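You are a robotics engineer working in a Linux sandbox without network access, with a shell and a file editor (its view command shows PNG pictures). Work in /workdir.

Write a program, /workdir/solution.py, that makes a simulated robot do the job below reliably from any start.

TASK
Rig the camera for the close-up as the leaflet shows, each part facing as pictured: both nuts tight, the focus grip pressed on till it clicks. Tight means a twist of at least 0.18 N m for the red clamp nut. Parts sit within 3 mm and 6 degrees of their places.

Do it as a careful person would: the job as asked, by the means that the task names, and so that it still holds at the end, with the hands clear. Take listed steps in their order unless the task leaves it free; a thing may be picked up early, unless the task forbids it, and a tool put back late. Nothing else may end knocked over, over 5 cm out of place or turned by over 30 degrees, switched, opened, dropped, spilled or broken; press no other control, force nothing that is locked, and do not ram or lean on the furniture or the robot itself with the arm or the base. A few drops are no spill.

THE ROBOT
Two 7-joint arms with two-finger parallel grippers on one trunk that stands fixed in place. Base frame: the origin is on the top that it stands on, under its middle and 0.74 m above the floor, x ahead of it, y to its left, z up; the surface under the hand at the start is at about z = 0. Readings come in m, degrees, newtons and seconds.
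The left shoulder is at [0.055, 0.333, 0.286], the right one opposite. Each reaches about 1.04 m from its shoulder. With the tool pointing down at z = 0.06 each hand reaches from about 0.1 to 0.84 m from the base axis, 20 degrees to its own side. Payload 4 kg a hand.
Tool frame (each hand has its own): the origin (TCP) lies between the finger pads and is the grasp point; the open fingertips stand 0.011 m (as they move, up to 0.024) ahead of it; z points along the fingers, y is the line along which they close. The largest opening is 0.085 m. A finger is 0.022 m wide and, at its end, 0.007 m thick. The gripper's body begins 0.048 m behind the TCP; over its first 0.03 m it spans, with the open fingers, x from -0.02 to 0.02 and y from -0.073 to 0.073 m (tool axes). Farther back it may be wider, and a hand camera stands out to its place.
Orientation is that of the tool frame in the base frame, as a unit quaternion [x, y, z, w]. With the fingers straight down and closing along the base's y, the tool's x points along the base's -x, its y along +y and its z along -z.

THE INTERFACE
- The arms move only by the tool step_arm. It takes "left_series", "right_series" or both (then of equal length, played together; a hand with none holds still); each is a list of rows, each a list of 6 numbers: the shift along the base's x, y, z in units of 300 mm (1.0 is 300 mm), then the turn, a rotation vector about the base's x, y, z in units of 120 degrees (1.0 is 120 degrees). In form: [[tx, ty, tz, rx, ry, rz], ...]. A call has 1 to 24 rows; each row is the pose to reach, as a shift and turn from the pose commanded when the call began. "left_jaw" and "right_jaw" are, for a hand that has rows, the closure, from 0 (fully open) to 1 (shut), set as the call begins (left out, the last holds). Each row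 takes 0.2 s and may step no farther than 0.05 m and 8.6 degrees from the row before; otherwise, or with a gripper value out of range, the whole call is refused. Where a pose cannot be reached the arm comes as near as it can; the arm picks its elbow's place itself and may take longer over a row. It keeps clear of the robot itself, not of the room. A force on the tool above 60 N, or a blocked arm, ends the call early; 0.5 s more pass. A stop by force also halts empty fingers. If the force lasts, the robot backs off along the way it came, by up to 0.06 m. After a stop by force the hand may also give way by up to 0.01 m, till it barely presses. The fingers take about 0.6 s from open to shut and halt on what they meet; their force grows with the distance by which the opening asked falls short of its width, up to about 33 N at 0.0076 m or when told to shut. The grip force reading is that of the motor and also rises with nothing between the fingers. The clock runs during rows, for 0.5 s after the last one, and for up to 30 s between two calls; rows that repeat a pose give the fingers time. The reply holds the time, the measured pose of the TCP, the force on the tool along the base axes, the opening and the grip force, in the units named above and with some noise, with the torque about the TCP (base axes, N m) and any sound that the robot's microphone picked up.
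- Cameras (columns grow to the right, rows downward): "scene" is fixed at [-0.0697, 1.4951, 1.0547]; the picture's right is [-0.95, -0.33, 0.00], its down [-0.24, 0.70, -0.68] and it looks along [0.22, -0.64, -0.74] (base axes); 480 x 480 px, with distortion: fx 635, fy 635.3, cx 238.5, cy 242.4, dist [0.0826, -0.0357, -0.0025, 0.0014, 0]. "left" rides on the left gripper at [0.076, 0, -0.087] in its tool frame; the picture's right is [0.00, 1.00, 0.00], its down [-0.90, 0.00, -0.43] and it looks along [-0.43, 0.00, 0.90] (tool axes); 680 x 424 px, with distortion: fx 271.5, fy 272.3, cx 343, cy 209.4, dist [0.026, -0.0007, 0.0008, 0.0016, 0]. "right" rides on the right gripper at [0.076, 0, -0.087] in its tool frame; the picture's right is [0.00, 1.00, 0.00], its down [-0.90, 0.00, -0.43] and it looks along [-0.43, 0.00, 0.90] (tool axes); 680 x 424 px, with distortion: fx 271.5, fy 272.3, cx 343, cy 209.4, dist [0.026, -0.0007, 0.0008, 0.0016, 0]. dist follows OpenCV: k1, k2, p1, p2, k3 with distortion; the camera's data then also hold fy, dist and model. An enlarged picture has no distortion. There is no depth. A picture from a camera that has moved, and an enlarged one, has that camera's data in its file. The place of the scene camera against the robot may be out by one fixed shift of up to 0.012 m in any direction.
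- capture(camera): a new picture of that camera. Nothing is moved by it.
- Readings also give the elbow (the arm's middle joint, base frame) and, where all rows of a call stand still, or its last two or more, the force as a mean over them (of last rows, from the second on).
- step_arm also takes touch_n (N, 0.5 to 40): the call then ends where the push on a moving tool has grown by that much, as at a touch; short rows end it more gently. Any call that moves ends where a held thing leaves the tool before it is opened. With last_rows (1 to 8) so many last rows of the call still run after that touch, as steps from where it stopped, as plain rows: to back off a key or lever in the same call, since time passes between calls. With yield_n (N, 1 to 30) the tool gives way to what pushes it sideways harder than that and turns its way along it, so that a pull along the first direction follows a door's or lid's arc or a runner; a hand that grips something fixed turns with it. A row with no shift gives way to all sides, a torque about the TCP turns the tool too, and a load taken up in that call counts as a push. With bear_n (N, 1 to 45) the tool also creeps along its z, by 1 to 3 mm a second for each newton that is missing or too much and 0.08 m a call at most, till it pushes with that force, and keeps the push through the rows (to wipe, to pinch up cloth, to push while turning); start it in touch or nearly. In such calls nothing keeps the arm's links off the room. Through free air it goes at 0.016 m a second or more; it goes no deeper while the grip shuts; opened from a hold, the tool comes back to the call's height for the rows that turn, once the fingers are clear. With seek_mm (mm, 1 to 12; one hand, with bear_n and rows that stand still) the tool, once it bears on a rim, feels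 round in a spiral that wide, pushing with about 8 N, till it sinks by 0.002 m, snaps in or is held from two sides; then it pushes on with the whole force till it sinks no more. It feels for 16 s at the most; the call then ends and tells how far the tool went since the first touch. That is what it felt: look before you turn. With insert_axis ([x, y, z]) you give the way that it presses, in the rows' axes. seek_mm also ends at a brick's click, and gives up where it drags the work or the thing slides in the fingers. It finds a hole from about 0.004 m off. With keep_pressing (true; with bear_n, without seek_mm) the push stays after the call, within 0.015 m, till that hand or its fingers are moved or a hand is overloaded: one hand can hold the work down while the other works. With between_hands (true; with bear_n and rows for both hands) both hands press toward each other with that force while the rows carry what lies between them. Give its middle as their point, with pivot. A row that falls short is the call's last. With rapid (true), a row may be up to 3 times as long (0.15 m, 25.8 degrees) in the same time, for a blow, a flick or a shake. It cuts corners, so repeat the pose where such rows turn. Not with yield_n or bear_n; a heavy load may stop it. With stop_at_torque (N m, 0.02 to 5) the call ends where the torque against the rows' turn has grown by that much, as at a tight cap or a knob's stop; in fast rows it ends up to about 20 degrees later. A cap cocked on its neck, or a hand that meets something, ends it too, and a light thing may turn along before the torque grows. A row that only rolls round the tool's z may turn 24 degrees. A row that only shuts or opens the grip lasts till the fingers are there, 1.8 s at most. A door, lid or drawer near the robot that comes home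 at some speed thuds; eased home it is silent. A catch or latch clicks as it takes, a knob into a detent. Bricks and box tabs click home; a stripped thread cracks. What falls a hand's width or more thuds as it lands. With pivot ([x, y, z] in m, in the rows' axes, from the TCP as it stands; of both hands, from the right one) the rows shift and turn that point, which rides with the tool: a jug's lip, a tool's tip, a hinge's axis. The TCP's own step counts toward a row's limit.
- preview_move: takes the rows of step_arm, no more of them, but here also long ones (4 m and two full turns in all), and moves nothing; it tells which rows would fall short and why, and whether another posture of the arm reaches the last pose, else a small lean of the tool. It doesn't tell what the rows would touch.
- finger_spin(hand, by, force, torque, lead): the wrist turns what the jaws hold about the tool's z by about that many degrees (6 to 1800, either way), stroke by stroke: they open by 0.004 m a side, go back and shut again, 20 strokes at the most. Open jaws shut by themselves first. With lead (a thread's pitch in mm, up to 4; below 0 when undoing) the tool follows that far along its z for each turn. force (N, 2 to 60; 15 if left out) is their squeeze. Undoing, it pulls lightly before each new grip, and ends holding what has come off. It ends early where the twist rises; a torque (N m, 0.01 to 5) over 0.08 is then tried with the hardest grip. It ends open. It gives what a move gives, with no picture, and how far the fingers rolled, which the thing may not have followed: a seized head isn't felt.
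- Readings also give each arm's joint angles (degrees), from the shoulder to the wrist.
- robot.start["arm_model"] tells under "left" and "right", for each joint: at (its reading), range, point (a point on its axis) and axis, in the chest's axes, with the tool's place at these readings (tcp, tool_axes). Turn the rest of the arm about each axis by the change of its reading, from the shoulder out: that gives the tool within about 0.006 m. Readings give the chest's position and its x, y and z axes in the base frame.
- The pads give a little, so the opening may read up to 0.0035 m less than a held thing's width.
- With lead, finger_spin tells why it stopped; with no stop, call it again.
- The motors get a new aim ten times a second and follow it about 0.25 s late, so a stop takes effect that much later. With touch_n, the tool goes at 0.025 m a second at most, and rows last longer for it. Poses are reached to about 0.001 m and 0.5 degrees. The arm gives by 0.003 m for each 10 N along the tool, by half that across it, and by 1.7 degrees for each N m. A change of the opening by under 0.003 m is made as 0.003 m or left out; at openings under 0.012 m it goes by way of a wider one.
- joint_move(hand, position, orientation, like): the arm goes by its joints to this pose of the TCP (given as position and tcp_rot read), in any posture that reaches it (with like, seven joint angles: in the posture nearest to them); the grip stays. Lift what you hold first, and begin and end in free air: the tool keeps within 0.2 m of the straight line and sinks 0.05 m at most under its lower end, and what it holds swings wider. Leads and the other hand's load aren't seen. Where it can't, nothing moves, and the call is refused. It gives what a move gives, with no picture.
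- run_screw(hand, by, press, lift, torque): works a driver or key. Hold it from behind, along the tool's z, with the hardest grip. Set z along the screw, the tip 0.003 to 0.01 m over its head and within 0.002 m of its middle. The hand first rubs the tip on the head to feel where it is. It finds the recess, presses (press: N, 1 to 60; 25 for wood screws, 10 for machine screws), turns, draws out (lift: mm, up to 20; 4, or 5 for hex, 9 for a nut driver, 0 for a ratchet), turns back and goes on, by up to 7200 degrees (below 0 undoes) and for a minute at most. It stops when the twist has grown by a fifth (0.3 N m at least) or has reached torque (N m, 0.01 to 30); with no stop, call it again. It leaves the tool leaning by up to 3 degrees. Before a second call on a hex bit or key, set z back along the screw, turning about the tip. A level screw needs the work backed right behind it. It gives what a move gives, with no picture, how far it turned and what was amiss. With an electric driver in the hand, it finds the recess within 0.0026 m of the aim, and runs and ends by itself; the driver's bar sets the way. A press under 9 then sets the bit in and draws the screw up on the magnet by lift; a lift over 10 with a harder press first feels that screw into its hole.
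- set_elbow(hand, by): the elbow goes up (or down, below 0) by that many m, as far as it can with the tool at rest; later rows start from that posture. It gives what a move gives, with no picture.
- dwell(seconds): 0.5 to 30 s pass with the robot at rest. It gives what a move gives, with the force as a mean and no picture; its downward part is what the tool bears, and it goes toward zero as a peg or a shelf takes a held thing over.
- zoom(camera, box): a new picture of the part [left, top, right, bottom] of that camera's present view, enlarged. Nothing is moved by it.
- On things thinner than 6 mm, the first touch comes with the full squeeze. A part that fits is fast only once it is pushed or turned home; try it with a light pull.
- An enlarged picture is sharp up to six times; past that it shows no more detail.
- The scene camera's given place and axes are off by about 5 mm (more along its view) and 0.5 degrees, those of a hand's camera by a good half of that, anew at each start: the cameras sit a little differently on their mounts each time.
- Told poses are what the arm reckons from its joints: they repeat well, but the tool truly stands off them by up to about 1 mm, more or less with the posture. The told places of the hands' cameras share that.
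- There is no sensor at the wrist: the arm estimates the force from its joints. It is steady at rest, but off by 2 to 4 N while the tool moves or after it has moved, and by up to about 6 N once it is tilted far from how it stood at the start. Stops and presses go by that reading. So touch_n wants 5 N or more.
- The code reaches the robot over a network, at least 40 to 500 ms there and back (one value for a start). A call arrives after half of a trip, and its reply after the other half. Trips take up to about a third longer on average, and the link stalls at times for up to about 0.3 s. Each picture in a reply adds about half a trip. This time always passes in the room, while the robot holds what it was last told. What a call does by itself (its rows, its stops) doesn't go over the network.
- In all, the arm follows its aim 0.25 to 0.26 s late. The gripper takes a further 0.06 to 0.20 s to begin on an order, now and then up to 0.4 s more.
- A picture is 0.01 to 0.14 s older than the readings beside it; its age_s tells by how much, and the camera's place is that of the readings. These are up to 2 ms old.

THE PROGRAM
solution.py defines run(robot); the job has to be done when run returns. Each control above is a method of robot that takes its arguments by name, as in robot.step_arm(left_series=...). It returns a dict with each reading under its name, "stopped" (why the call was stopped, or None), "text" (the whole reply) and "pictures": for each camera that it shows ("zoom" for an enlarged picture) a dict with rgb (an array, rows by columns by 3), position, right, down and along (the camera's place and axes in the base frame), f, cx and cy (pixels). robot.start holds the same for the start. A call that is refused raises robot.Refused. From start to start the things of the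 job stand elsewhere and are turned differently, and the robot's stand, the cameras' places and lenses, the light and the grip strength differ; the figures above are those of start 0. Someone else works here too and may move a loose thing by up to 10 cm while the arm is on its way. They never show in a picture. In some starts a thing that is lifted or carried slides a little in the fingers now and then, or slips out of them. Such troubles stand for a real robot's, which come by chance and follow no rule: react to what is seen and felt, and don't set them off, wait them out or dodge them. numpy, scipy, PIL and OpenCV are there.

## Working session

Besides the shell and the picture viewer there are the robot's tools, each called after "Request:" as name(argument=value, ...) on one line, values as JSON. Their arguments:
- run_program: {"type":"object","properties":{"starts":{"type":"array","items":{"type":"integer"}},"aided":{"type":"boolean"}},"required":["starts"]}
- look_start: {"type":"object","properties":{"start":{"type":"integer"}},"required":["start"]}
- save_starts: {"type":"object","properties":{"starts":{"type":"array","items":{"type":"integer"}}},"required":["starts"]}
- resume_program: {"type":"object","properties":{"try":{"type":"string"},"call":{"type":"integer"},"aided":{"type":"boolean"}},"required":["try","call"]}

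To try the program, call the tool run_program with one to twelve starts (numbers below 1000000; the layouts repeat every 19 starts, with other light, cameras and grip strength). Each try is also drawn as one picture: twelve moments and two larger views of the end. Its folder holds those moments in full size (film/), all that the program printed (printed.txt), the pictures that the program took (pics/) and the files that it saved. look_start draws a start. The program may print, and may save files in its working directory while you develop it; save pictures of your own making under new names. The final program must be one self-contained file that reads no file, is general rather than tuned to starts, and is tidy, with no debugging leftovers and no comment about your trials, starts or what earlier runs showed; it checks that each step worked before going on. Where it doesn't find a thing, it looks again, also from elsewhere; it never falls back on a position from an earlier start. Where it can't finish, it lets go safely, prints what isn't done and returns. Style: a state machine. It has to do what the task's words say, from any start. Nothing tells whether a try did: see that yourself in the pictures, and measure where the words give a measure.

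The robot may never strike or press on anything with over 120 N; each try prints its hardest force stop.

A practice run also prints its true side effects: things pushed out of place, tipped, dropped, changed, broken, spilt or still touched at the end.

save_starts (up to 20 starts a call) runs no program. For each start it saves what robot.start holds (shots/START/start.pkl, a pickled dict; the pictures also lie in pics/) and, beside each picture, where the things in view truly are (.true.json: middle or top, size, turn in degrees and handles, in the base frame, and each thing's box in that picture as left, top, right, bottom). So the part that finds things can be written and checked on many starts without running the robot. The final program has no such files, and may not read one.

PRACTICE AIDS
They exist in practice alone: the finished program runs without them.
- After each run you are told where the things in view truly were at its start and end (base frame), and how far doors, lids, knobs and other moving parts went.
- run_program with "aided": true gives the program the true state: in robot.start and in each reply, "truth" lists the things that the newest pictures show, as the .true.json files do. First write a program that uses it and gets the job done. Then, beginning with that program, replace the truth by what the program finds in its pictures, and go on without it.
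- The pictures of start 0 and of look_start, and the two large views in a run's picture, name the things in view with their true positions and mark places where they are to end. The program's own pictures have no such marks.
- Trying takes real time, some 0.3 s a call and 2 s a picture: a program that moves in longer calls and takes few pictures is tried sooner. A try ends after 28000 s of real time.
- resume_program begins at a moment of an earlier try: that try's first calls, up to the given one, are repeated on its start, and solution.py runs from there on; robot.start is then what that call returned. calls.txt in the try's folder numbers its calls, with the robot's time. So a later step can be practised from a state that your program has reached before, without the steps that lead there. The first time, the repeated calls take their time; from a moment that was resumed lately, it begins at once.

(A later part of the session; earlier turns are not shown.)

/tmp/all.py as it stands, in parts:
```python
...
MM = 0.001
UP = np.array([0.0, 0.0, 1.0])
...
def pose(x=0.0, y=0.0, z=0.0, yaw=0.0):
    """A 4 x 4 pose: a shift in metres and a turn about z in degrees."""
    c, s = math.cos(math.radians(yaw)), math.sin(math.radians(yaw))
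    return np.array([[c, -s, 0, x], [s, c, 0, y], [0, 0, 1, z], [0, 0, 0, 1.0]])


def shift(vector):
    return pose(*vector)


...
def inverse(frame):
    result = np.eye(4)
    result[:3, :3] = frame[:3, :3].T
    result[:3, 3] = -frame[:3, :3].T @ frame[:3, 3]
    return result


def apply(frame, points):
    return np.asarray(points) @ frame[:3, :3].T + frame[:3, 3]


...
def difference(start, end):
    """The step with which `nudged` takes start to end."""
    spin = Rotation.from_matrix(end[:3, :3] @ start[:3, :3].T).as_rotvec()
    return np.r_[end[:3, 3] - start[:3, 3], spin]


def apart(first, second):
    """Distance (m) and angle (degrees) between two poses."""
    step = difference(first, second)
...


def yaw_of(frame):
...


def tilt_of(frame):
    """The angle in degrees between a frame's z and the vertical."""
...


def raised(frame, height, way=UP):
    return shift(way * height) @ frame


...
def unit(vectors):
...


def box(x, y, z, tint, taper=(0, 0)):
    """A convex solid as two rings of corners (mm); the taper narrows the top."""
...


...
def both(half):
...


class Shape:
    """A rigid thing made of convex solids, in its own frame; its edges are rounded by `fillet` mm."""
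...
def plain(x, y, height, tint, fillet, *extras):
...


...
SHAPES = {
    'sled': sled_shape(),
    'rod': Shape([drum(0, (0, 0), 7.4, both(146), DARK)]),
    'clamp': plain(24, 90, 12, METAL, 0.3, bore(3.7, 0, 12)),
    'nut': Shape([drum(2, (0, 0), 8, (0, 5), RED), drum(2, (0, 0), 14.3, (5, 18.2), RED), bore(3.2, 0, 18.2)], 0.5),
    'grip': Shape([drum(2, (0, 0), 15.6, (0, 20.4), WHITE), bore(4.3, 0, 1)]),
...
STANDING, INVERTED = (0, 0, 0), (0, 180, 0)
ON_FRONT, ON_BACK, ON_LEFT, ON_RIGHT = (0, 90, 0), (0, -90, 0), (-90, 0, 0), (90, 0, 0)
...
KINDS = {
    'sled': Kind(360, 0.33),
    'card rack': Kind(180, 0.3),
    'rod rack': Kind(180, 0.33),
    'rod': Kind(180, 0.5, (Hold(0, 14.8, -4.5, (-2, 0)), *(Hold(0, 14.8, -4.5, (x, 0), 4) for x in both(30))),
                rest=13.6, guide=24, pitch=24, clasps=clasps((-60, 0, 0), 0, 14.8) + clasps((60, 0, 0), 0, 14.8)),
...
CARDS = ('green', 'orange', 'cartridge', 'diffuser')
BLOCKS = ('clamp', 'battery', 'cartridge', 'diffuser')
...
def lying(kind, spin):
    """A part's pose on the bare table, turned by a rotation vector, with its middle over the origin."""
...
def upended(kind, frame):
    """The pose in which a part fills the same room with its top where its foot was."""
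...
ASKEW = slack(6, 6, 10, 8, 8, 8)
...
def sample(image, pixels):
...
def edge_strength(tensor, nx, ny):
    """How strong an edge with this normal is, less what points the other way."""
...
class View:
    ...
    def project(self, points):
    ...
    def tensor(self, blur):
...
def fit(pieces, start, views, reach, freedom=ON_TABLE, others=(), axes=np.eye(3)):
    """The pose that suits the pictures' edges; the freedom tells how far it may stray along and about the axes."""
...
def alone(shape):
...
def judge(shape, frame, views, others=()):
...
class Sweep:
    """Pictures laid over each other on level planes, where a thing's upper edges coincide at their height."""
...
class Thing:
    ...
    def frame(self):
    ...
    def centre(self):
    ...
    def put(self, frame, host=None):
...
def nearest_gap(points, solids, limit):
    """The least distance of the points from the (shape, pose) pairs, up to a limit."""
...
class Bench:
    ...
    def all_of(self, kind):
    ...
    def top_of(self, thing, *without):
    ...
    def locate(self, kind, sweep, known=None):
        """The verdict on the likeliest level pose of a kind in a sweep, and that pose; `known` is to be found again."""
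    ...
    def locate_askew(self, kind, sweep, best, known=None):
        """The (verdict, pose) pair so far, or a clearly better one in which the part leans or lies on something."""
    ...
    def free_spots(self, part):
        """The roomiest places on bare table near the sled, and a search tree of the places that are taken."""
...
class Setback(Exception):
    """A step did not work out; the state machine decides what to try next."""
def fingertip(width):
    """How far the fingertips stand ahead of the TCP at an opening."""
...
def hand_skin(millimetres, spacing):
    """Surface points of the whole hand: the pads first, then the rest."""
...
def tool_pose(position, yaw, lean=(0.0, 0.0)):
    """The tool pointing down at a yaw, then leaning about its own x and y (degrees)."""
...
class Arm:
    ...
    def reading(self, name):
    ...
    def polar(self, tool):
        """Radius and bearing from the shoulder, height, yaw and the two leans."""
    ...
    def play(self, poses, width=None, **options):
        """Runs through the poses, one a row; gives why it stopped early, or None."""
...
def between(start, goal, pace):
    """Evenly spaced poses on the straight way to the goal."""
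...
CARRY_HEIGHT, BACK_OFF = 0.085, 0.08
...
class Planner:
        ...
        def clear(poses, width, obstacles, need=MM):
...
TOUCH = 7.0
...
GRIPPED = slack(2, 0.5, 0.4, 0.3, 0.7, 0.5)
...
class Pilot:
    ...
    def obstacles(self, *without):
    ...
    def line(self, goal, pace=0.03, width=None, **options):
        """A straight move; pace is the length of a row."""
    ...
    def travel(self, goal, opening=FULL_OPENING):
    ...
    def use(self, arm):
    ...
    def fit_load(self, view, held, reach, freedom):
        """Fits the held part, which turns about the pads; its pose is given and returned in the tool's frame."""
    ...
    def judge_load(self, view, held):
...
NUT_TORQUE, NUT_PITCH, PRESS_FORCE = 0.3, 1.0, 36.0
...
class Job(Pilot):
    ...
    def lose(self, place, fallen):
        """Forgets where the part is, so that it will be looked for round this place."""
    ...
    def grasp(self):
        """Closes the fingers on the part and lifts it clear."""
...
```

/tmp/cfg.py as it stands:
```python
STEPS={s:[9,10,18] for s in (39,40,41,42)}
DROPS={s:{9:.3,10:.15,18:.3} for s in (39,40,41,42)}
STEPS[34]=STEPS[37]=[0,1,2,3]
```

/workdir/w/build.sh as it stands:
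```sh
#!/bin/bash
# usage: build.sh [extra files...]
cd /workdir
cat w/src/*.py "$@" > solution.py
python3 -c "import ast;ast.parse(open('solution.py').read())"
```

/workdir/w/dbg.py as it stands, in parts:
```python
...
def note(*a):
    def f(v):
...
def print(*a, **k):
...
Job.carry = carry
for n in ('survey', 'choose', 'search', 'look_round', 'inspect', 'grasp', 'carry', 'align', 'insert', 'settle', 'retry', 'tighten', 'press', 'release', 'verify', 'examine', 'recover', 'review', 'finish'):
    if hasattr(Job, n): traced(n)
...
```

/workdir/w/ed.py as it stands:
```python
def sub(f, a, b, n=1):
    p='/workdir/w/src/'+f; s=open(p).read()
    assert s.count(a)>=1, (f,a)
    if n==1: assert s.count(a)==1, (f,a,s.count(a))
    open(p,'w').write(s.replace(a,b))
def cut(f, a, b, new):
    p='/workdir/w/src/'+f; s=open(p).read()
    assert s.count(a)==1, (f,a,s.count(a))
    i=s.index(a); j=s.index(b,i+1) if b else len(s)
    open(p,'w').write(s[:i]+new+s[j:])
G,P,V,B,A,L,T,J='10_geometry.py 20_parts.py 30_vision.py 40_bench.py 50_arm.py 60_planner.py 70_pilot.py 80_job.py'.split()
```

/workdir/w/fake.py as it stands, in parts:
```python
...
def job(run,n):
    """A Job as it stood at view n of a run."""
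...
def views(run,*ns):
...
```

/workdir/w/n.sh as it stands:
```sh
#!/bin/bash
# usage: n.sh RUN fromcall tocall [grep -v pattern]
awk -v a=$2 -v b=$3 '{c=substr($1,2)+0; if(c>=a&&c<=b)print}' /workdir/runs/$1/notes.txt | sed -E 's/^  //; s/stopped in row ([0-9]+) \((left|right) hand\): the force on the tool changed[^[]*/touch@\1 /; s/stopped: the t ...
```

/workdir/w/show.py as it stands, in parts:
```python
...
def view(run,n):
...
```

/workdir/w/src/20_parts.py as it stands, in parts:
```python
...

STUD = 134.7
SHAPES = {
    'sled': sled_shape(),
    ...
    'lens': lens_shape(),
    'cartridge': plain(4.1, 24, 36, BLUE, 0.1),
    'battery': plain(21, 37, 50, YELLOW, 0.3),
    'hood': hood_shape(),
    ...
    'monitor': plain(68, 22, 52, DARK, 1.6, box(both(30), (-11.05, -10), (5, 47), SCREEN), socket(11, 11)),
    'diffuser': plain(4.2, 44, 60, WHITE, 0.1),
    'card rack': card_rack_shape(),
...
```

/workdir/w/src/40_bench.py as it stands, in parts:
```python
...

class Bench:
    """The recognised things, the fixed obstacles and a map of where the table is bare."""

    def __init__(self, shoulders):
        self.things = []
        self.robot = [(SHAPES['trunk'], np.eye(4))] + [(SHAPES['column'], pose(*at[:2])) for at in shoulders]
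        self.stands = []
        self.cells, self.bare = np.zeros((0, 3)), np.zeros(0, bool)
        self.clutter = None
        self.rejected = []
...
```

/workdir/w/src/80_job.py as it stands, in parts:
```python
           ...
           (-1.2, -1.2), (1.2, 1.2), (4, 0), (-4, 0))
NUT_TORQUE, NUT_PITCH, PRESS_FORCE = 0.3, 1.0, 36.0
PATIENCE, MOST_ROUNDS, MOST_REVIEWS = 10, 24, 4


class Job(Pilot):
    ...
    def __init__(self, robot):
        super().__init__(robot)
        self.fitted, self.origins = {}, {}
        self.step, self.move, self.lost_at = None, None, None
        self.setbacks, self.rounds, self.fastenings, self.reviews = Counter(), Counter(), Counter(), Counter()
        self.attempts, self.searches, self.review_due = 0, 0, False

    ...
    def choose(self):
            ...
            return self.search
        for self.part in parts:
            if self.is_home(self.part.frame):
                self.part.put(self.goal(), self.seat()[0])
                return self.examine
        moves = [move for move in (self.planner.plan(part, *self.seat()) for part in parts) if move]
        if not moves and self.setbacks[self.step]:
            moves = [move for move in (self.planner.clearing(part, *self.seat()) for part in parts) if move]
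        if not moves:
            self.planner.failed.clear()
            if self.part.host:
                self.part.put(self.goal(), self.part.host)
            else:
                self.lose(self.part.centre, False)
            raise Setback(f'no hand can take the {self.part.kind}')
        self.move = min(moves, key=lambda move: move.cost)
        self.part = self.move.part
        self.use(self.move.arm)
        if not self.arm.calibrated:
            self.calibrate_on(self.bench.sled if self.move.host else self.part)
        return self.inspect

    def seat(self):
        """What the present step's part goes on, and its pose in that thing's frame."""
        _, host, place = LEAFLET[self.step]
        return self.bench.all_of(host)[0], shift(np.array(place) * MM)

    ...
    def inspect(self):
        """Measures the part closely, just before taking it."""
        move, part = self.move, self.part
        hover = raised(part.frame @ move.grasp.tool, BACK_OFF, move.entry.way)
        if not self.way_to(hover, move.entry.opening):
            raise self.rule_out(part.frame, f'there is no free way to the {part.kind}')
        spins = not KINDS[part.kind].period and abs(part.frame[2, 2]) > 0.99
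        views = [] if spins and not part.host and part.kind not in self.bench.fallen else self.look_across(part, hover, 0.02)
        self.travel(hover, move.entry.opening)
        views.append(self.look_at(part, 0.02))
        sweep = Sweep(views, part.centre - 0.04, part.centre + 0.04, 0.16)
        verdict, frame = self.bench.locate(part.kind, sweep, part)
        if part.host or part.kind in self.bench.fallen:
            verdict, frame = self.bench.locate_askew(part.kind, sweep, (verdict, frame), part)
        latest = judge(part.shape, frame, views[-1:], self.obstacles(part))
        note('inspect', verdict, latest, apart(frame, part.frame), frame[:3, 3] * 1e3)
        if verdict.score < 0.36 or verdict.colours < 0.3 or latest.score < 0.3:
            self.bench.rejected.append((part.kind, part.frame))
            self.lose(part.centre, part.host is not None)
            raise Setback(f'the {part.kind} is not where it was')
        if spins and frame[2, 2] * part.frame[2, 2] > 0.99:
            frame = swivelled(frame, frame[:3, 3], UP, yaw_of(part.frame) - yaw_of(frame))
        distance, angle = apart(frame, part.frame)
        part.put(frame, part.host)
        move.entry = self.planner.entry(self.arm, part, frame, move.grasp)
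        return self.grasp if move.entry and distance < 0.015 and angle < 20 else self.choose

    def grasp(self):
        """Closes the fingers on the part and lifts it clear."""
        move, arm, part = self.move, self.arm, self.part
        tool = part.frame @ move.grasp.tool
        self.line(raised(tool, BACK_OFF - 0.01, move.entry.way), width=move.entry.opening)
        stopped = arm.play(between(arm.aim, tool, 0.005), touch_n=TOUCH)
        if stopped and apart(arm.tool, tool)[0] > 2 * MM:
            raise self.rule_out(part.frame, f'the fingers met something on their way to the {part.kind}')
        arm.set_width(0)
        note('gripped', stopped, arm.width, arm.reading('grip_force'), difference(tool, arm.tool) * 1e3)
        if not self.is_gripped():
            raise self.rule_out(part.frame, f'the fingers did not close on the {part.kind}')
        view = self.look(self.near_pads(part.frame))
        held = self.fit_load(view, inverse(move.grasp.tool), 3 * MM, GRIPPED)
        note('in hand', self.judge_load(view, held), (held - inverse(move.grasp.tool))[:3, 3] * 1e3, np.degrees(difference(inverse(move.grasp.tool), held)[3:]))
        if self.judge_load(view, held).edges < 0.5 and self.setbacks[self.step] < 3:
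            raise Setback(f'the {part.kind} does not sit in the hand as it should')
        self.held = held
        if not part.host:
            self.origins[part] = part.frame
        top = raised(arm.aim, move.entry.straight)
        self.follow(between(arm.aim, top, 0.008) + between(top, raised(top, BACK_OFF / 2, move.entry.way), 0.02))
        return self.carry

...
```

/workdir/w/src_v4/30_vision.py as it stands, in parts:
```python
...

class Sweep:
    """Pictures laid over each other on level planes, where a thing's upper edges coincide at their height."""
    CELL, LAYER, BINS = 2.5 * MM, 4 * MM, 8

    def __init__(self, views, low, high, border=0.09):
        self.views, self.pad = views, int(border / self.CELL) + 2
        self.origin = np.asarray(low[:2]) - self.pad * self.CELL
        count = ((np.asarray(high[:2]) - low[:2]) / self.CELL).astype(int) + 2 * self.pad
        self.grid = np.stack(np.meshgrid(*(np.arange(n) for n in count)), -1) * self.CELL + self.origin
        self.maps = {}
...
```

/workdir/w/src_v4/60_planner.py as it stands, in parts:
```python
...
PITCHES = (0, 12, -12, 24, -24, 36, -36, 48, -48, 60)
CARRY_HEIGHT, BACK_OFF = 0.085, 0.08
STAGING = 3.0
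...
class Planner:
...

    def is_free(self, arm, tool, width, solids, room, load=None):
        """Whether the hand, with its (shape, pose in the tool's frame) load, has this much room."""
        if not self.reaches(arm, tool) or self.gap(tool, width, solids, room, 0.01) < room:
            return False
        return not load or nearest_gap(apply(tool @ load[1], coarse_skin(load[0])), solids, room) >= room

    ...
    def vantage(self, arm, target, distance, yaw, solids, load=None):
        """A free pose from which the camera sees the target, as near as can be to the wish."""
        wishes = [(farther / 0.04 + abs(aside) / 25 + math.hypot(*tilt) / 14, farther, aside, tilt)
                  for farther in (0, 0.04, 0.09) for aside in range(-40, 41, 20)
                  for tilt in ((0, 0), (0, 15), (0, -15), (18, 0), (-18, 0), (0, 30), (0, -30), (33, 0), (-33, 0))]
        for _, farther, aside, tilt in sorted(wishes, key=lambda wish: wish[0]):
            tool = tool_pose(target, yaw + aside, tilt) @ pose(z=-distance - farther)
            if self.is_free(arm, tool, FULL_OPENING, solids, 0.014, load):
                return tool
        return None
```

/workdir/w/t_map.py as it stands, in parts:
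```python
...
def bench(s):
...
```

View /workdir/w/a.png

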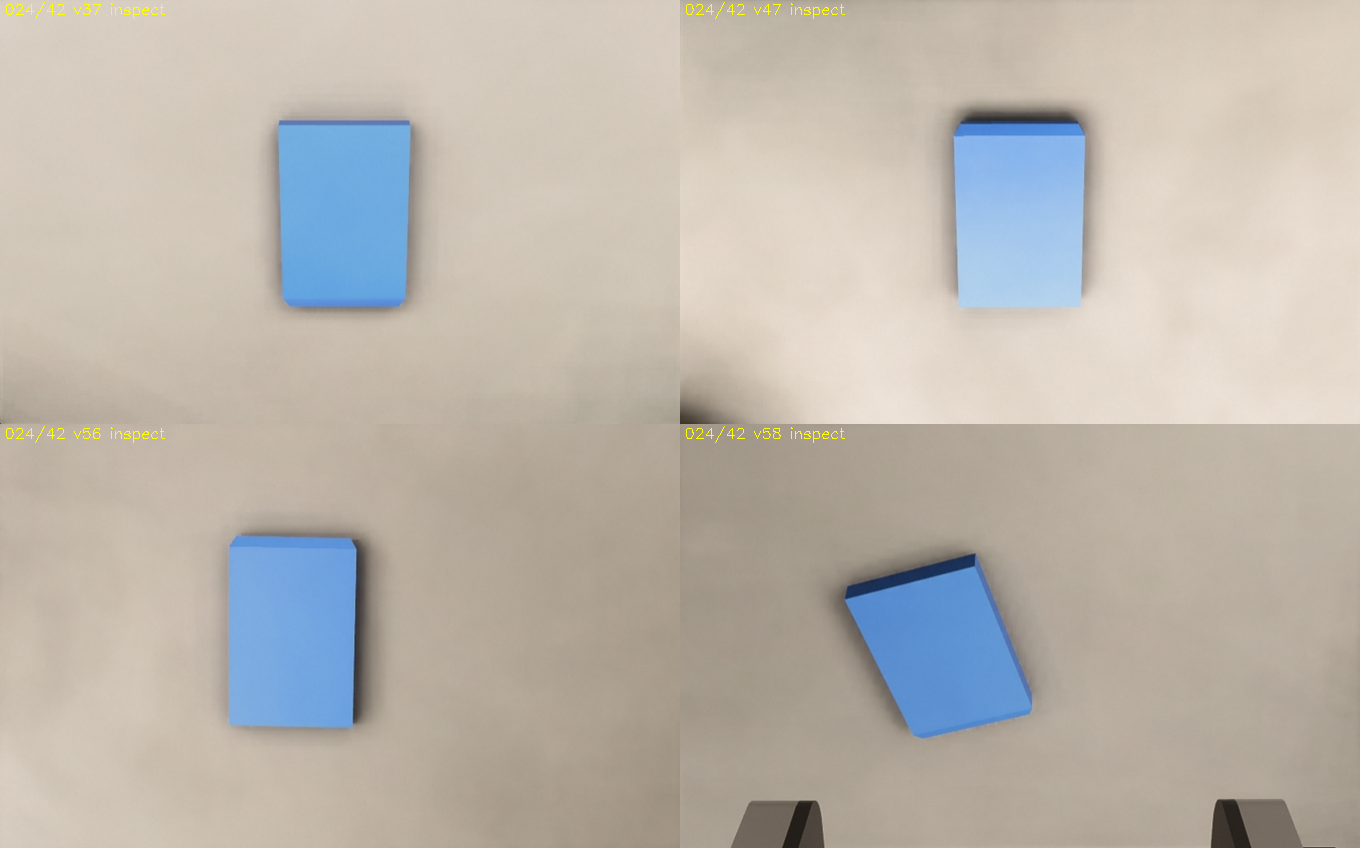

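```bash
cd /workdir; w/n.sh 024_start40 45 80 'load|sled' | cut -c1-150; w/n.sh 024_start39 50 64 'load|sled'; w/n.sh 024_start41 50 64 'load|sled'; python3 w/show.py 024_start39 25 024_start40 24 26 024_start41 25
```

```text
c46 v17 HEARD carry heard: thud
c47 v17 !! carry: TEST DROP of the cartridge
c53 v20 looked round [] [('cartridge', array([500.5, 398.4, 8.6]), 67.18724587491741)]
c60 v23 == t=156 step 9 cartridge left l8/15 tilt 67/90 w24 open 32/42 cost 8.6 STAGE
c64 v25 inspect [e0.94 c0.99 x1.9 s0.89] [e0.96 c0.99 x0.9 s0.86] (0.0006 1.161) [500.9 381.7 1.8]
c67 v25 gripped None 0.0000 34.300 [-0.1 -0.1 -0.6 -0.7 0.4 0.7]
c67 v25 !! grasp: the fingers did not close on the cartridge
c69 v25 == t=182 step 9 cartridge left l7/30 tilt 67/90 w24 open 32/42 cost 8.7 STAGE
c73 v27 inspect [e0.88 c0.90 x1.8 s0.78] [e0.91 c0.92 x0.8 s0.77] (0.0038 22.862) [504.5 380.9 2.2]
c73 v27 !! choose: no hand can take the cartridge
c80 v30 looked round [] [('cartridge', array([504.7, 400 , 2]), 90.00010077505671)]
c80 v30 !! choose: no hand can take the cartridge
c50 v18 !! carry: TEST DROP of the cartridge
c56 v21 looked round [] [('cartridge', array([505.6, 101.6, 2.1]), 89.99971712437079)]
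c63 v24 !! choose: no hand can take the cartridge
c50 v18 !! carry: TEST DROP of the cartridge
c56 v21 looked round [] [('cartridge', array([359 , 313.4, 21.4]), 87.29974611885262)]
c63 v24 !! choose: no hand can take the cartridge
```

View /workdir/w/a.png

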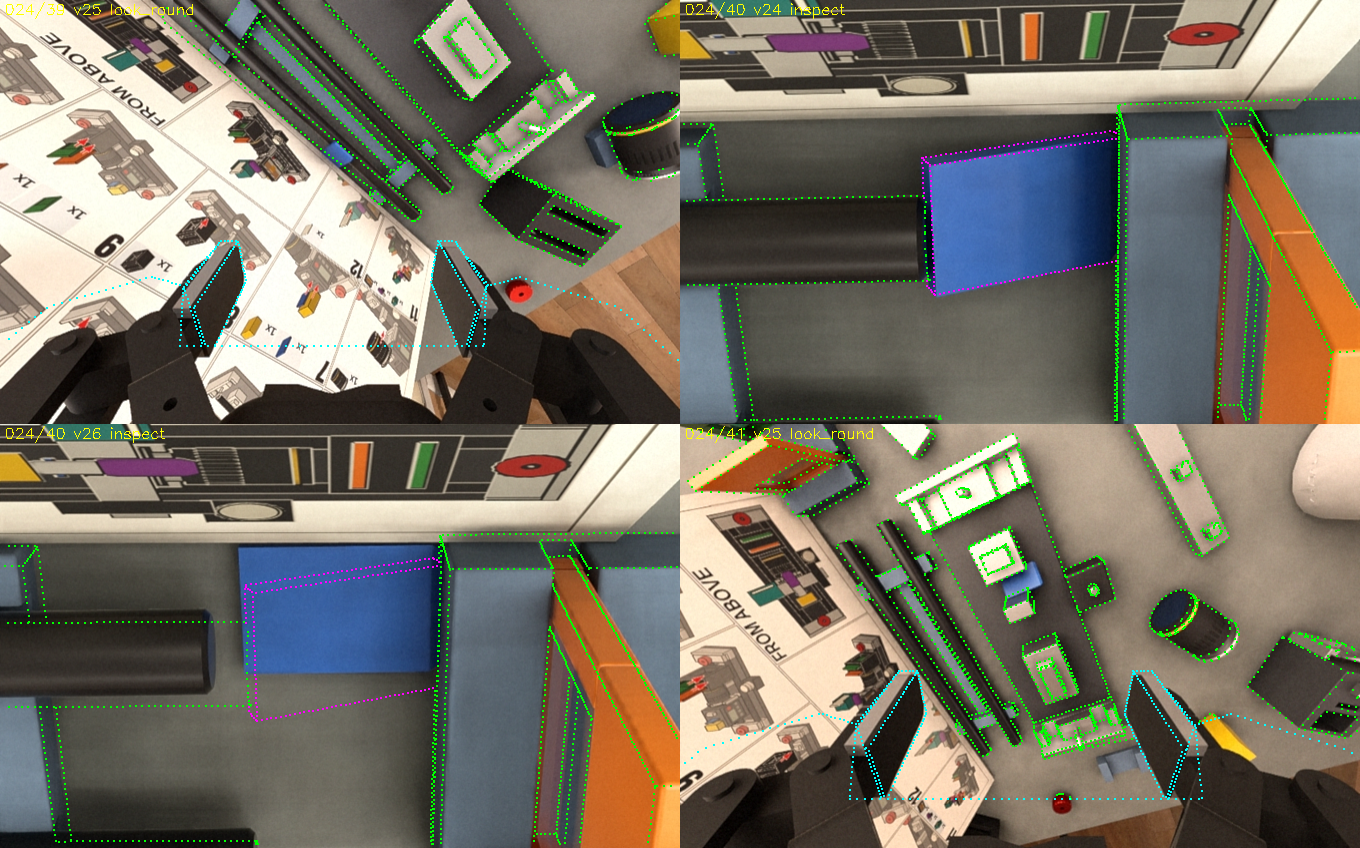

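```bash
cd /workdir
cat > /tmp/e2.py <<'E'
exec(open('/workdir/w/ed.py').read())
sub(P,"""STUD = 134.7
""","""def footed(x, y, height, tint, fillet):
    \"\"\"A block whose foot is chamfered all round.\"\"\"
    foot = box(both(x / 2 - 1.2), both(y / 2 - 1.2), (0, 2), tint, (-1.2, -1.2))
    return Shape([foot, box(both(x / 2), both(y / 2), (2, height), tint)], fillet)


STUD = 134.7
""")
sub(P,"'cartridge': plain(","'cartridge': footed(")
sub(P,"'battery': plain(","'battery': footed(")
sub(P,"'diffuser': plain(","'diffuser': footed(")
E
python3 /tmp/e2.py; w/build.sh w/dbg.py /tmp/cfg.py; cat > /tmp/t3.py <<'E'
exec(open('/workdir/w/fake.py').read())
def corner_loss(kind,frame,view):
    shape=SHAPES[kind]; local=apply(inverse(frame),view.eye)
    up=int(np.argmax(np.abs(frame[2,:2]))); out=[]
    steps=np.arange(-1.5,5,.15)*MM
    for z,zs in ((0,1),(shape.high[2],-1)):
        loss=0
        for s in (-1,1):
            p=np.zeros((len(steps),len(steps),3)); p[...,up]=np.sign(frame[2,up])*shape.high[up]
            p[...,1-up]=s*(shape.high[1-up]-steps[:,None]); p[...,2]=z+zs*steps[None]
            c=sample(view.rgb,view.project(apply(frame,p))).astype(float)
            g=np.linalg.norm(c-c[-8:,-8:].mean((0,1)),axis=2); ins=g<np.percentile(g,90)/2
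            loss+=((ins[:,-1:]*ins[-1:]).sum()-ins.sum())*.15**2
        out.append(round(loss,1))
    return out
for run,pairs in (('024_start42',[(31,32),(36,37),(38,39),(40,41),(42,43),(44,45),(46,47),(51,52),(53,54),(55,56),(57,58)]),('023_start35',[(215,216),(217,218),(222,223),(234,235),(240,241)]),('024_start40',[(24,25),(26,27)])):
    for a,b in pairs:
        j=job(run,b); vs=views(run,a,b); part=j.part; oth=j.obstacles(part)
        sw=Sweep(vs,part.centre-.04,part.centre+.04,.16)
        r=j.bench.locate(part.kind,sw,part); v,f=j.bench.locate_askew(part.kind,sw,r,part)
        fs=[fit(alone(part.shape),x,vs,2*MM,ASKEW,oth) for x in (f,upended(part.kind,f))]
        js=[judge(part.shape,x,vs,oth) for x in fs]
        print(run[-2:],b,round(tilt_of(f)),'foot->',np.round(-f[:2,2],1),[round(x.evidence*1e3) for x in js],[round(x.edges,2) for x in js],[corner_loss(part.kind,f,v) for v in vs])
E
python3 /tmp/t3.py
```

```text
42 32 90 foot-> [0.2 1. ] [229, 118] [np.float64(0.96), np.float64(0.66)] [[np.float64(2.9), np.float64(-0.2)], [np.float64(0.8), np.float64(2.0)]]
42 37 90 foot-> [-0.7  0.7] [237, 139] [np.float64(0.93), np.float64(0.68)] [[np.float64(-0.1), np.float64(-2.5)], [np.float64(1.9), np.float64(0.0)]]
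42 39 90 foot-> [-0.7  0.7] [219, 118] [np.float64(0.95), np.float64(0.69)] [[np.float64(2.5), np.float64(-0.3)], [np.float64(-5.2), np.float64(-0.9)]]
42 41 90 foot-> [-0.7  0.7] [236, 138] [np.float64(0.93), np.float64(0.68)] [[np.float64(0.6), np.float64(-2.6)], [np.float64(2.4), np.float64(0.1)]]
42 43 90 foot-> [-0.7  0.7] [221, 100] [np.float64(0.95), np.float64(0.64)] [[np.float64(0.7), np.float64(-0.1)], [np.float64(-3.2), np.float64(0.1)]]
42 45 90 foot-> [-0.8  0.7] [246, 143] [np.float64(0.94), np.float64(0.68)] [[np.float64(1.4), np.float64(0.5)], [np.float64(1.9), np.float64(0.0)]]
42 47 90 foot-> [-0.8  0.7] [252, 120] [np.float64(0.97), np.float64(0.65)] [[np.float64(1.7), np.float64(-0.0)], [np.float64(3.6), np.float64(-0.1)]]
42 52 90 foot-> [-0.7 -0.7] [233, 140] [np.float64(0.87), np.float64(0.67)] [[np.float64(2.6), np.float64(0.0)], [np.float64(2.6), np.float64(-0.5)]]
42 54 90 foot-> [-0.7 -0.7] [246, 230] [np.float64(0.92), np.float64(0.89)] [[np.float64(2.1), np.float64(-0.9)], [np.float64(1.6), np.float64(0.0)]]
42 56 90 foot-> [-0.7 -0.7] [258, 155] [np.float64(0.92), np.float64(0.69)] [[np.float64(3.2), np.float64(-0.4)], [np.float64(3.0), np.float64(0.3)]]
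42 58 90 foot-> [-0.5 -0.9] [226, 188] [np.float64(0.84), np.float64(0.75)] [[np.float64(2.7), np.float64(0.2)], [np.float64(1.7), np.float64(-1.3)]]
35 216 90 foot-> [0.5 0.9] [228, 278] [np.float64(0.68), np.float64(0.72)] [[np.float64(0.3), np.float64(0.8)], [np.float64(0.1), np.float64(1.2)]]
35 218 90 foot-> [0.5 0.9] [276, 291] [np.float64(0.7), np.float64(0.74)] [[np.float64(-0.0), np.float64(0.7)], [np.float64(-0.4), np.float64(2.1)]]
35 223 90 foot-> [-1.  0.] [292, 233] [np.float64(0.78), np.float64(0.68)] [[np.float64(3.0), np.float64(0.0)], [np.float64(1.3), np.float64(0.9)]]
35 235 90 foot-> [-1.  0.] [274, 249] [np.float64(0.74), np.float64(0.71)] [[np.float64(2.4), np.float64(0.2)], [np.float64(2.3), np.float64(0.0)]]
35 241 90 foot-> [-0.1  1. ] [274, 199] [np.float64(0.78), np.float64(0.66)] [[np.float64(0.3), np.float64(1.8)], [np.float64(0.3), np.float64(2.3)]]
40 25 67 foot-> [ 0.  -0.9] [254, 206] [np.float64(0.96), np.float64(0.87)] [[np.float64(0.2), np.float64(-0.2)], [np.float64(-0.4), np.float64(-0.7)]]
40 27 90 foot-> [ 0. -1.] [168, 111] [np.float64(0.91), np.float64(0.66)] [[np.float64(4.8), np.float64(-0.3)], [np.float64(0.7), np.float64(-6.5)]]
```

```bash
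cd /workdir; python3 w/show.py -r 023_start35 240 241 234 235; w/n.sh 023_start35 690 760 'sled' | cut -c1-140
```

```text
c695 v233 appraise [e0.89 c0.40 x1.1 s0.47] [0 0.6 -0.2] [e0.77 c0.60 x1.5 s0.52] [-0.6 1.4 9.5] 3.089
c695 v233 == t=1935 step 18 diffuser left l45/45 tilt 90/0 w44 open 62/52 cost 3.8 
c700 v235 inspect [e0.98 c0.97 x2.0 s0.91] [e0.98 c0.97 x1.0 s0.88] (0.0003 0.0125) [279.9 -4.8 2.3]
c703 v235 gripped None 0.0440 39.100 [0.1 0.2 0.2 -0.3 0.6 0]
c704 v236 in hand [e0.97 c0.91 x1.0 s0.83] [0 -0.3 0.5] [0.1 -0.5 -0.4]
c706 v236 HEARD carry heard: thud | stopped in row 6 (left hand): the held thing left the tool; the commanded pose is now the measured one
c706 v236 !! carry: the left arm stopped: stopped in row 6 (left hand): the held thing left the tool; the commanded pose is now the measured
c712 v239 looked round [] [('diffuser', array([291.1, -26.5, 2.1]), 90.00017412478886)]
c714 v239 == t=2001 step 18 diffuser right l45/45 tilt 90/0 w44 open 62/52 cost 4.9 
c718 v241 inspect [e0.97 c0.84 x2.0 s0.82] [e0.97 c0.86 x1.0 s0.80] (0.0009 0.164) [293.5 -57.3 2.1]
c721 v241 gripped None 0.0440 39.000 [-0.5 -0.1 0.2 2.2 0.8 2.4]
c722 v242 in hand [e0.98 c0.89 x1.0 s0.82] [-0.3 0.5 0.6] [-0.1 -0.5 0.2]
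c725 v243 load [e0.97 c0.28 x1.0 s0.44] 0.965 [-0.3 0 0.4] [0 -0.4 0]
c729 v245 load [e0.97 c0.37 x1.0 s0.49] 1.078 [0.2 -0.1 0] [0 0.2 0]
c729 v245 host 0.763 [0 0 0 0.8 0 0.5]
c731 v245 inserted 0 None [0.1 0.3 -0.5 0.1 0.2 -1.9] [-2.7, -0.6, -0.5]
c732 v246 load [e0.97 c0.46 x0.9 s0.54] 1.210 [0 0 0] [0 0 0]
c732 v246 settle -0.291
c735 v247 appraise [e0.64 c0.89 x0.9 s0.53] [0.1 -0.1 -1.8] [e0.67 c0.70 x1.0 s0.48] [12.8 -3.6 8.2] 12.556
c735 v247 !! the camera is rigged
```

View /workdir/w/a.png

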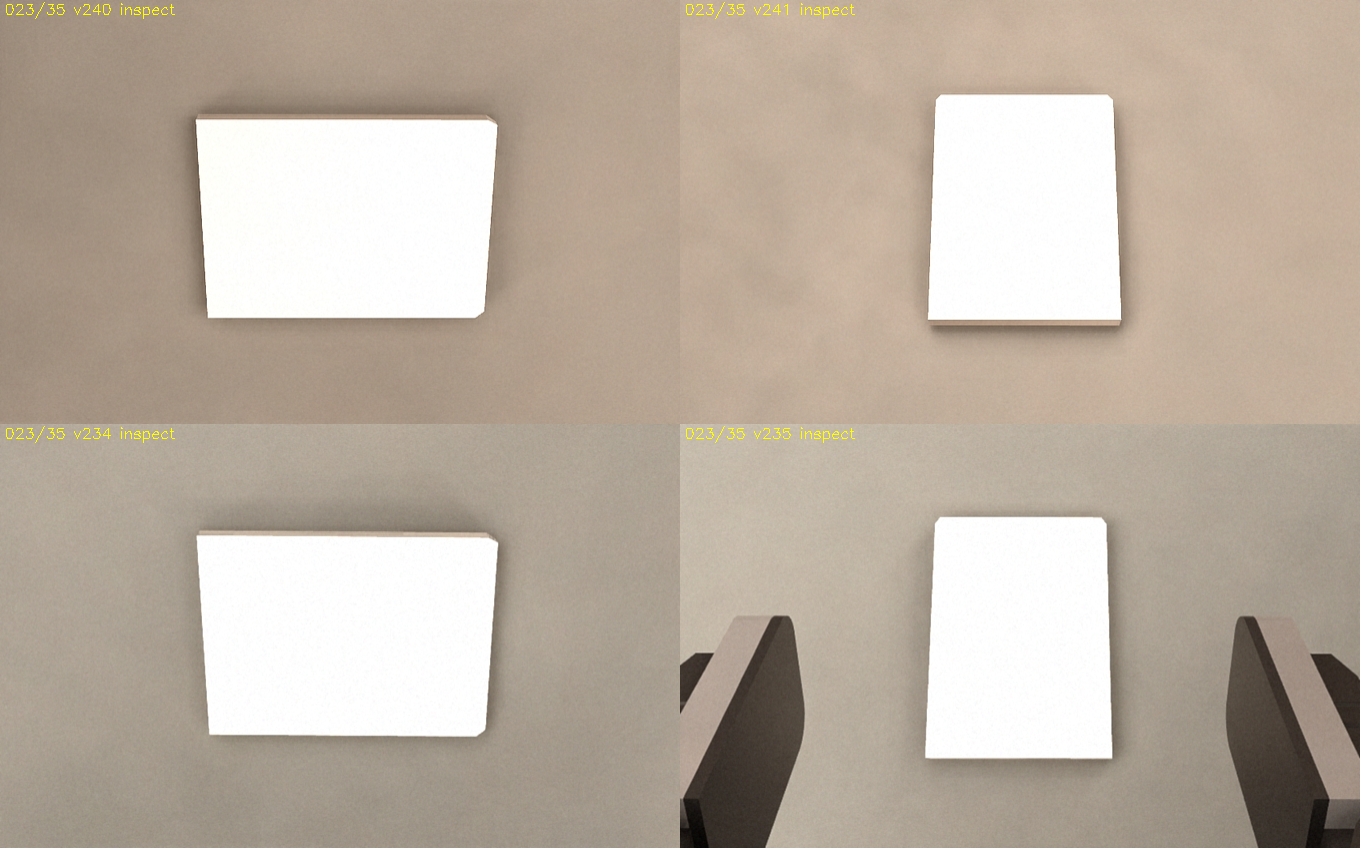

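```bash
cd /workdir; cat > /tmp/t3.py <<'E'
exec(open('/workdir/w/fake.py').read())
def slant(shape, frame, views):
    total = 0.0
    for view, ends in product(views, np.stack(shape.rings[0], 1)):
        a, b = view.project(apply(frame, ends))
        across = unit(b - a)[::-1] * [1, -1]
        offsets = np.linspace(-0.25, 0.25, 7)[:, None, None] * across + np.linspace(-0.25, 0.25, 3)[:, None] * unit(b - a)
        pixels = (a + b) / 2 + offsets * np.linalg.norm(b - a)
        total += max(edge_strength(sample(view.tensor(0.8), pixels), *across).mean(1).max(), 0)
    return total
for run,pairs in (('024_start42',[(31,32),(36,37),(38,39),(40,41),(42,43),(44,45),(46,47),(51,52),(53,54),(55,56),(57,58)]),('023_start35',[(215,216),(217,218),(222,223),(234,235),(240,241)]),('024_start40',[(24,25),(26,27)])):
    for a,b in pairs:
        j=job(run,b); vs=views(run,a,b); part=j.part; oth=j.obstacles(part)
        sw=Sweep(vs,part.centre-.04,part.centre+.04,.16)
        r=j.bench.locate(part.kind,sw,part); v,f=j.bench.locate_askew(part.kind,sw,r,part)
        pl=plain(*(part.shape.high-part.shape.low)*1e3,part.shape.tints[0],.1)
        g=fit(alone(pl),f,vs,2*MM,ASKEW,oth)
        print(run[-2:],b,round(tilt_of(f)),np.round(-f[:2,2],1),[round(slant(part.shape,x,vs),2) for x in (f,upended(part.kind,f))],[round(slant(part.shape,x,vs),2) for x in (g,upended(part.kind,g))],np.round(apart(f,g),4))
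E
python3 /tmp/t3.py | sed 's/np.float[36][24]//g; s/[()]//g'
```

```text
42 32 90 [0.2 1. ] [0.57, 0.08] [0.49, 0.07] [0.001 2.177]
42 37 90 [-0.7  0.7] [0.69, 0.07] [0.66, 0.06] [0.    0.929]
42 39 90 [-0.7  0.7] [0.77, 0.06] [0.8, 0.05] [0.001 1.66 ]
42 41 90 [-0.7  0.7] [0.66, 0.07] [0.63, 0.06] [0.    1.053]
42 43 90 [-0.7  0.7] [0.89, 0.08] [0.91, 0.07] [0.    1.102]
42 45 90 [-0.8  0.7] [0.76, 0.03] [0.71, 0.03] [0.    1.267]
42 47 90 [-0.8  0.7] [0.71, 0.06] [0.72, 0.06] [0.    1.246]
42 52 90 [-0.7 -0.7] [0.82, 0.04] [0.85, 0.03] [0.   1.13]
42 54 90 [-0.7 -0.7] [0.52, 0.1] [0.51, 0.04] [0.001 1.469]
42 56 90 [-0.7 -0.7] [0.9, 0.02] [0.92, 0.01] [0.    1.005]
42 58 90 [-0.5 -0.9] [0.63, 0.0] [0.61, 0.02] [0.    1.858]
35 216 90 [0.5 0.9] [0.29, 0.56] [0.06, 1.24] [0.002 0.906]
35 218 90 [0.5 0.9] [0.35, 0.41] [0.09, 1.19] [0.002 0.917]
35 223 90 [-1.  0.] [0.88, 0.05] [0.85, 0.06] [0.    0.827]
35 235 90 [-1.  0.] [1.18, 0.08] [1.14, 0.09] [0.    0.883]
35 241 90 [-0.1  1. ] [0.16, 0.12] [0.2, 0.84] [0.002 1.582]
40 25 67 [ 0.  -0.9] [0.56, 0.11] [0.51, 0.12] [0.    1.386]
40 27 90 [ 0. -1.] [0.55, 0.09] [0.59, 0.09] [0.    1.002]
```

```bash
cd /workdir; cat > /tmp/e3.py <<'E'
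exec(open('/workdir/w/ed.py').read())
cut(P,"def footed(","STUD = 134.7","")
for k in ('cartridge','battery','diffuser'): sub(P,f"'{k}': footed(",f"'{k}': plain(")
sub(V,"""class Sweep:
""",'''def chamfer_strength(shape, frame, views):
    """How clearly the pictures show chamfered corners where a block at this pose has its foot."""
    total, aside, along = 0.0, np.linspace(-0.25, 0.25, 7)[:, None, None], np.linspace(-0.25, 0.25, 3)[:, None]
    for view, corner in product(views, shape.rings[0][0]):
        a, b = view.project(apply(frame, [corner - np.sign(corner) * 1.2 * MM, corner + UP * 2 * MM]))
        across = (b - a)[::-1] * [1, -1]
        tensors = sample(view.tensor(0.8), (a + b) / 2 + aside * across + along * (b - a))
        total += max(edge_strength(tensors, *unit(across)).mean(1).max(), 0)
    return total


class Sweep:
''')
sub(B,"""class Bench:
""",'''def foot_first(part, frame, views):
    """A block's pose with its foot where it was taken to be, unless the chamfers show at the other end."""
    same, other = sorted((frame, upended(part.kind, frame)), key=lambda at: -at[:3, 2] @ part.frame[:3, 2])
    marks = [chamfer_strength(part.shape, at, views) for at in (same, other)]
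    note('chamfers', *marks)
    return other if marks[1] > max(2 * marks[0], 0.3) and part.kind != 'clamp' else same


class Bench:
''')
sub(J,"""        latest = judge(part.shape, frame, views[-1:], self.obstacles(part))
""","""            frame = foot_first(part, frame, views) if part.kind in BLOCKS else frame
        latest = judge(part.shape, frame, views[-1:], self.obstacles(part))
""")
sub(J,'''        """Closes the fingers on the part and lifts it clear."""
        move, arm, part = self.move, self.arm, self.part
        tool = part.frame @ move.grasp.tool
''','''        """Closes the fingers on the part, down to its bed if it is a card that lies flat, and lifts it clear."""
        move, arm, part = self.move, self.arm, self.part
        flatness = part.frame[2, 0] if part.kind in CARDS else 0.0
        tool = raised(part.frame @ move.grasp.tool, -DIP * flatness * (abs(flatness) > 0.7), part.frame[:3, 0])
''')
sub(J,"""        held = self.fit_load(view, inverse(move.grasp.tool), 3 * MM, GRIPPED)
        note('in hand', self.judge_load(view, held), (held - inverse(move.grasp.tool))[:3, 3] * 1e3, np.degrees(difference(inverse(move.grasp.tool), held)[3:]))
""","""        held = self.fit_load(view, inverse(tool) @ part.frame, 3 * MM, GRIPPED)
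        note('in hand', self.judge_load(view, held), (held - inverse(tool) @ part.frame)[:3, 3] * 1e3, np.degrees(difference(inverse(tool) @ part.frame, held)[3:]))
""")
sub(J,"NUT_TORQUE, NUT_PITCH, PRESS_FORCE = 0.3, 1.0, 36.0\n","NUT_TORQUE, NUT_PITCH, PRESS_FORCE = 0.3, 1.0, 36.0\nDIP = 2 * MM\n")
sub(J,"""        if not moves:
            self.planner.failed.clear()
            if self.part.host:
""","""        if not moves:
            self.planner.failed.clear()
            self.stalls[self.step] += 1
            if self.stalls[self.step] % 2 == 0 and not self.part.host:
                return self.drag
            if self.part.host:
""")
sub(J,"""        self.setbacks, self.rounds, self.fastenings, self.reviews = Counter(), Counter(), Counter(), Counter()
""","""        self.setbacks, self.rounds, self.stalls, self.fastenings, self.reviews = (Counter() for _ in range(5))
""")
sub(J,"""    def seat(self):
""",'''    def drag(self):
        """Shifts a part that no hand can take with the shut fingertips, and has it looked for again."""
        stroke = self.planner.stroke(self.part, (self.stalls[self.step] // 2 - 1) % 3)
        if stroke is None:
            raise Setback(f'no finger can get at the {self.part.kind}')
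        arm, start, length = stroke
        self.use(arm)
        self.travel(raised(start, 0.04), 0.0)
        stopped = arm.play(between(arm.aim, start, 0.002), touch_n=2 * TOUCH)
        note('drag', arm.side, start[:3, 3] * 1e3, length * 1e3, 180 - tilt_of(start), stopped, (arm.tool - start)[:3, 3] * 1e3, arm.reading('wrist_force'))
        stopped = arm.play(between(arm.aim, shift(length) @ arm.aim, 0.003), touch_n=2 * TOUCH)
        note('dragged', stopped, (arm.tool - start)[:3, 3] * 1e3, arm.reading('wrist_force'))
        self.line(raised(arm.aim, 0.06), 0.015)
        self.lose(self.part.centre + length, True)
        return self.choose

    def seat(self):
''')
sub(L,"""    def is_free(self, arm, tool, width, solids, room, load=None):""",'''    def tipping_paths(self, part):
        """Places and shifts for the fingertips that tip a flat part off its edge, toward its underside first."""
        across = unit(np.cross(part.frame[:3, 1], UP))
        height = self.bench.top_of(part) - 5 * MM
        return [((*(apply(part.frame, (*np.array(hold.spot) * MM, 0.007)) - way * 0.026)[:2], height), way * 0.03)
                for way in sorted((across, -across), key=lambda way: way @ part.frame[:3, 2])
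                for hold in KINDS[part.kind].holds]

    def drawing_paths(self, part, skip):
        """Places and shifts for the fingertips that bear on a part and draw it into the open, but for the best few."""
        def tightness(length):
            end = skin[:, :2] + length[:2]
            return 0.3 * min(np.linalg.norm(spot - end.mean(0)) for spot in spots) - taken.query(end)[0].mean()

        skin, solids = apply(part.frame, part.shape.skin(0.004)), self.bench.solids(part)
        (spots, taken), snug = self.bench.free_spots(part), nearest_gap(skin, solids, 0.0) - 2 * MM
        lengths = [pose(yaw=yaw)[:3, 0] * distance for yaw in range(0, 360, 30) for distance in (0.015, 0.04)]
        lengths = sorted((length for length in lengths
                          if all(nearest_gap(skin + length * share, solids, 0.0) > snug for share in (0.3, 0.6, 1))),
                         key=tightness)
        places = []
        for offset in ((0, 0), (0.01, 0), (-0.01, 0), (0, 0.01), (0, -0.01)):
            under = np.linalg.norm(skin[:, :2] - part.centre[:2] - offset, axis=1) < 0.009
            places += [(*(part.centre[:2] + offset), skin[under, 2].max() - 2 * MM)] if under.any() else []
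        return [(place, length) for length in lengths[skip:] + lengths[:skip] for place in places]

    def stroke(self, part, skip):
        """The arm, the first pose and the shift of a free stroke with the shut fingertips over a part, or None."""
        on_edge = part.kind in ('clamp', 'bar') and tilt_of(part.frame) > 60
        solids, paths = self.bench.solids(part), self.tipping_paths(part) if on_edge else self.drawing_paths(part, skip)
        for (place, length), lean, roll, arm in product(paths, LEANS[:5], (0, 45, -45, 90, -90, 135, -135), self.arms):
            start = tool_pose(place, arm.polar(shift(place))[1] + 180 + roll, lean) @ pose(z=-fingertip(0))
            start = raised(start, place[2] - apply(start, hand_skin(0, 0.01)[0])[:, 2].min())
            poses = [shift(step) @ start for step in (length, length / 2, 0 * UP, 0.02 * UP, 0.04 * UP)]
            if all(self.is_free(arm, at, 0.0, solids, MM) for at in poses):
                return arm, start, length
        return None

    def is_free(self, arm, tool, width, solids, room, load=None):''')
sub(L,"""                  for tilt in ((0, 0), (0, 15), (0, -15), (18, 0), (-18, 0), (0, 30), (0, -30), (33, 0), (-33, 0))]""","""                  for tilt in LEANS]""")
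sub(L,"CARRY_HEIGHT, BACK_OFF","LEANS = ((0, 0), (0, 15), (0, -15), (18, 0), (-18, 0), (0, 30), (0, -30), (33, 0), (-33, 0))\nCARRY_HEIGHT, BACK_OFF")
E
python3 /tmp/e3.py; sed -i "s/'review', 'finish')/'review', 'drag', 'finish')/" w/dbg.py; w/build.sh w/dbg.py /tmp/cfg.py; cat > /tmp/t4.py <<'E'
exec(open('/workdir/w/fake.py').read())
for run,n in (('024_start39',24),('024_start40',33),('024_start41',24)):
    j=job(run,n); part=j.bench.all_of('cartridge')[0]
    for k in range(3):
        t=time.time(); r=j.planner.stroke(part,k)
        print(run,part.centre*1e3,r and (r[0].side,r[1][:3,3]*1e3,round(180-tilt_of(r[1])),r[2]*1e3),round(time.time()-t))
j=job('024_start41',24); part=j.bench.all_of('bar')[0]
for spin in (ON_FRONT,ON_BACK,INVERTED):
    part.put(pose(*part.centre[:2],0,yaw_of(j.bench.all_of('bar')[0].frame) if spin is ON_FRONT else 16)@lying('bar',spin)); r=j.planner.stroke(part,0)
    print(part.centre*1e3,part.frame[:3,2],r and (r[0].side,r[1][:3,3]*1e3,round(180-tilt_of(r[1])),r[2]*1e3))
E
python3 /tmp/t4.py
```

```text
024_start39 [505.568 101.566   2.059] None 3
024_start39 [505.568 101.566   2.059] None 3
024_start39 [505.568 101.566   2.059] None 3Traceback (most recent call last):
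  File "/tmp/t4.py", line 3, in <module>
    j=job(run,n); part=j.bench.all_of('cartridge')[0]
                       ~~~~~~~~~~~~~~~~~~~~~~~~~~~^^^
IndexError: list index out of range
```

```bash
cd /workdir; sed -i "s/('024_start40',33)/('024_start40',32)/; s/('024_start39',24),//" /tmp/t4.py; python3 /tmp/t4.py
```

```text
Traceback (most recent call last):
  File "/tmp/t4.py", line 3, in <module>
    j=job(run,n); part=j.bench.all_of('cartridge')[0]
                       ~~~~~~~~~~~~~~~~~~~~~~~~~~~^^^
IndexError: list index out of range
```

```bash
cd /workdir; sed -i "s/('024_start40',32)/('024_start40',27)/" /tmp/t4.py; sed -i "s/part=j.bench.all_of('cartridge')\[0\]/part=j.bench.all_of('cartridge')[0]; n==27 and part.put(pose(.5047,.4,0,-90)@lying('cartridge',ON_FRONT))/" /tmp/t4.py; python3 /tmp/t4.py
```

```text
024_start40 [504.7  400.     2.05] ('left', array([504.7  , 400.   ,  26.981]), 0, array([-40.,   0.,   0.])) 0
024_start40 [504.7  400.     2.05] ('left', array([504.7  , 400.   ,  26.981]), 0, array([-15.,   0.,   0.])) 1
024_start40 [504.7  400.     2.05] ('left', array([504.7  , 400.   ,  26.981]), 0, array([-15.,   0.,   0.])) 0
024_start41 [359.046 313.419  21.379] ('left', array([349.046, 313.419,  56.67 ]), 0, array([-34.641, -20.   ,   0.   ])) 0
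024_start41 [359.046 313.419  21.379] ('left', array([349.046, 313.419,  56.67 ]), 0, array([-40.,   0.,   0.])) 0
024_start41 [359.046 313.419  21.379] ('right', array([349.046, 313.419,  56.67 ]), 0, array([-20.   , -34.641,   0.   ])) 0
[204.288 277.885  13.   ] [0.961 0.278 0.   ] ('right', array([222.672, 307.963,  47.88 ]), 15, array([-28.822,  -8.326,   0.   ]))
[204.288 277.885  13.   ] [-0.961 -0.276  0.   ] ('right', array([182.523, 301.851,  47.88 ]), 15, array([28.838,  8.269, -0.   ]))
[204.288 277.885  12.625] [ 0.  0. -1.] ('right', array([228.082, 309.43 ,  47.13 ]), 15, array([-28.838,  -8.269,   0.   ]))
```

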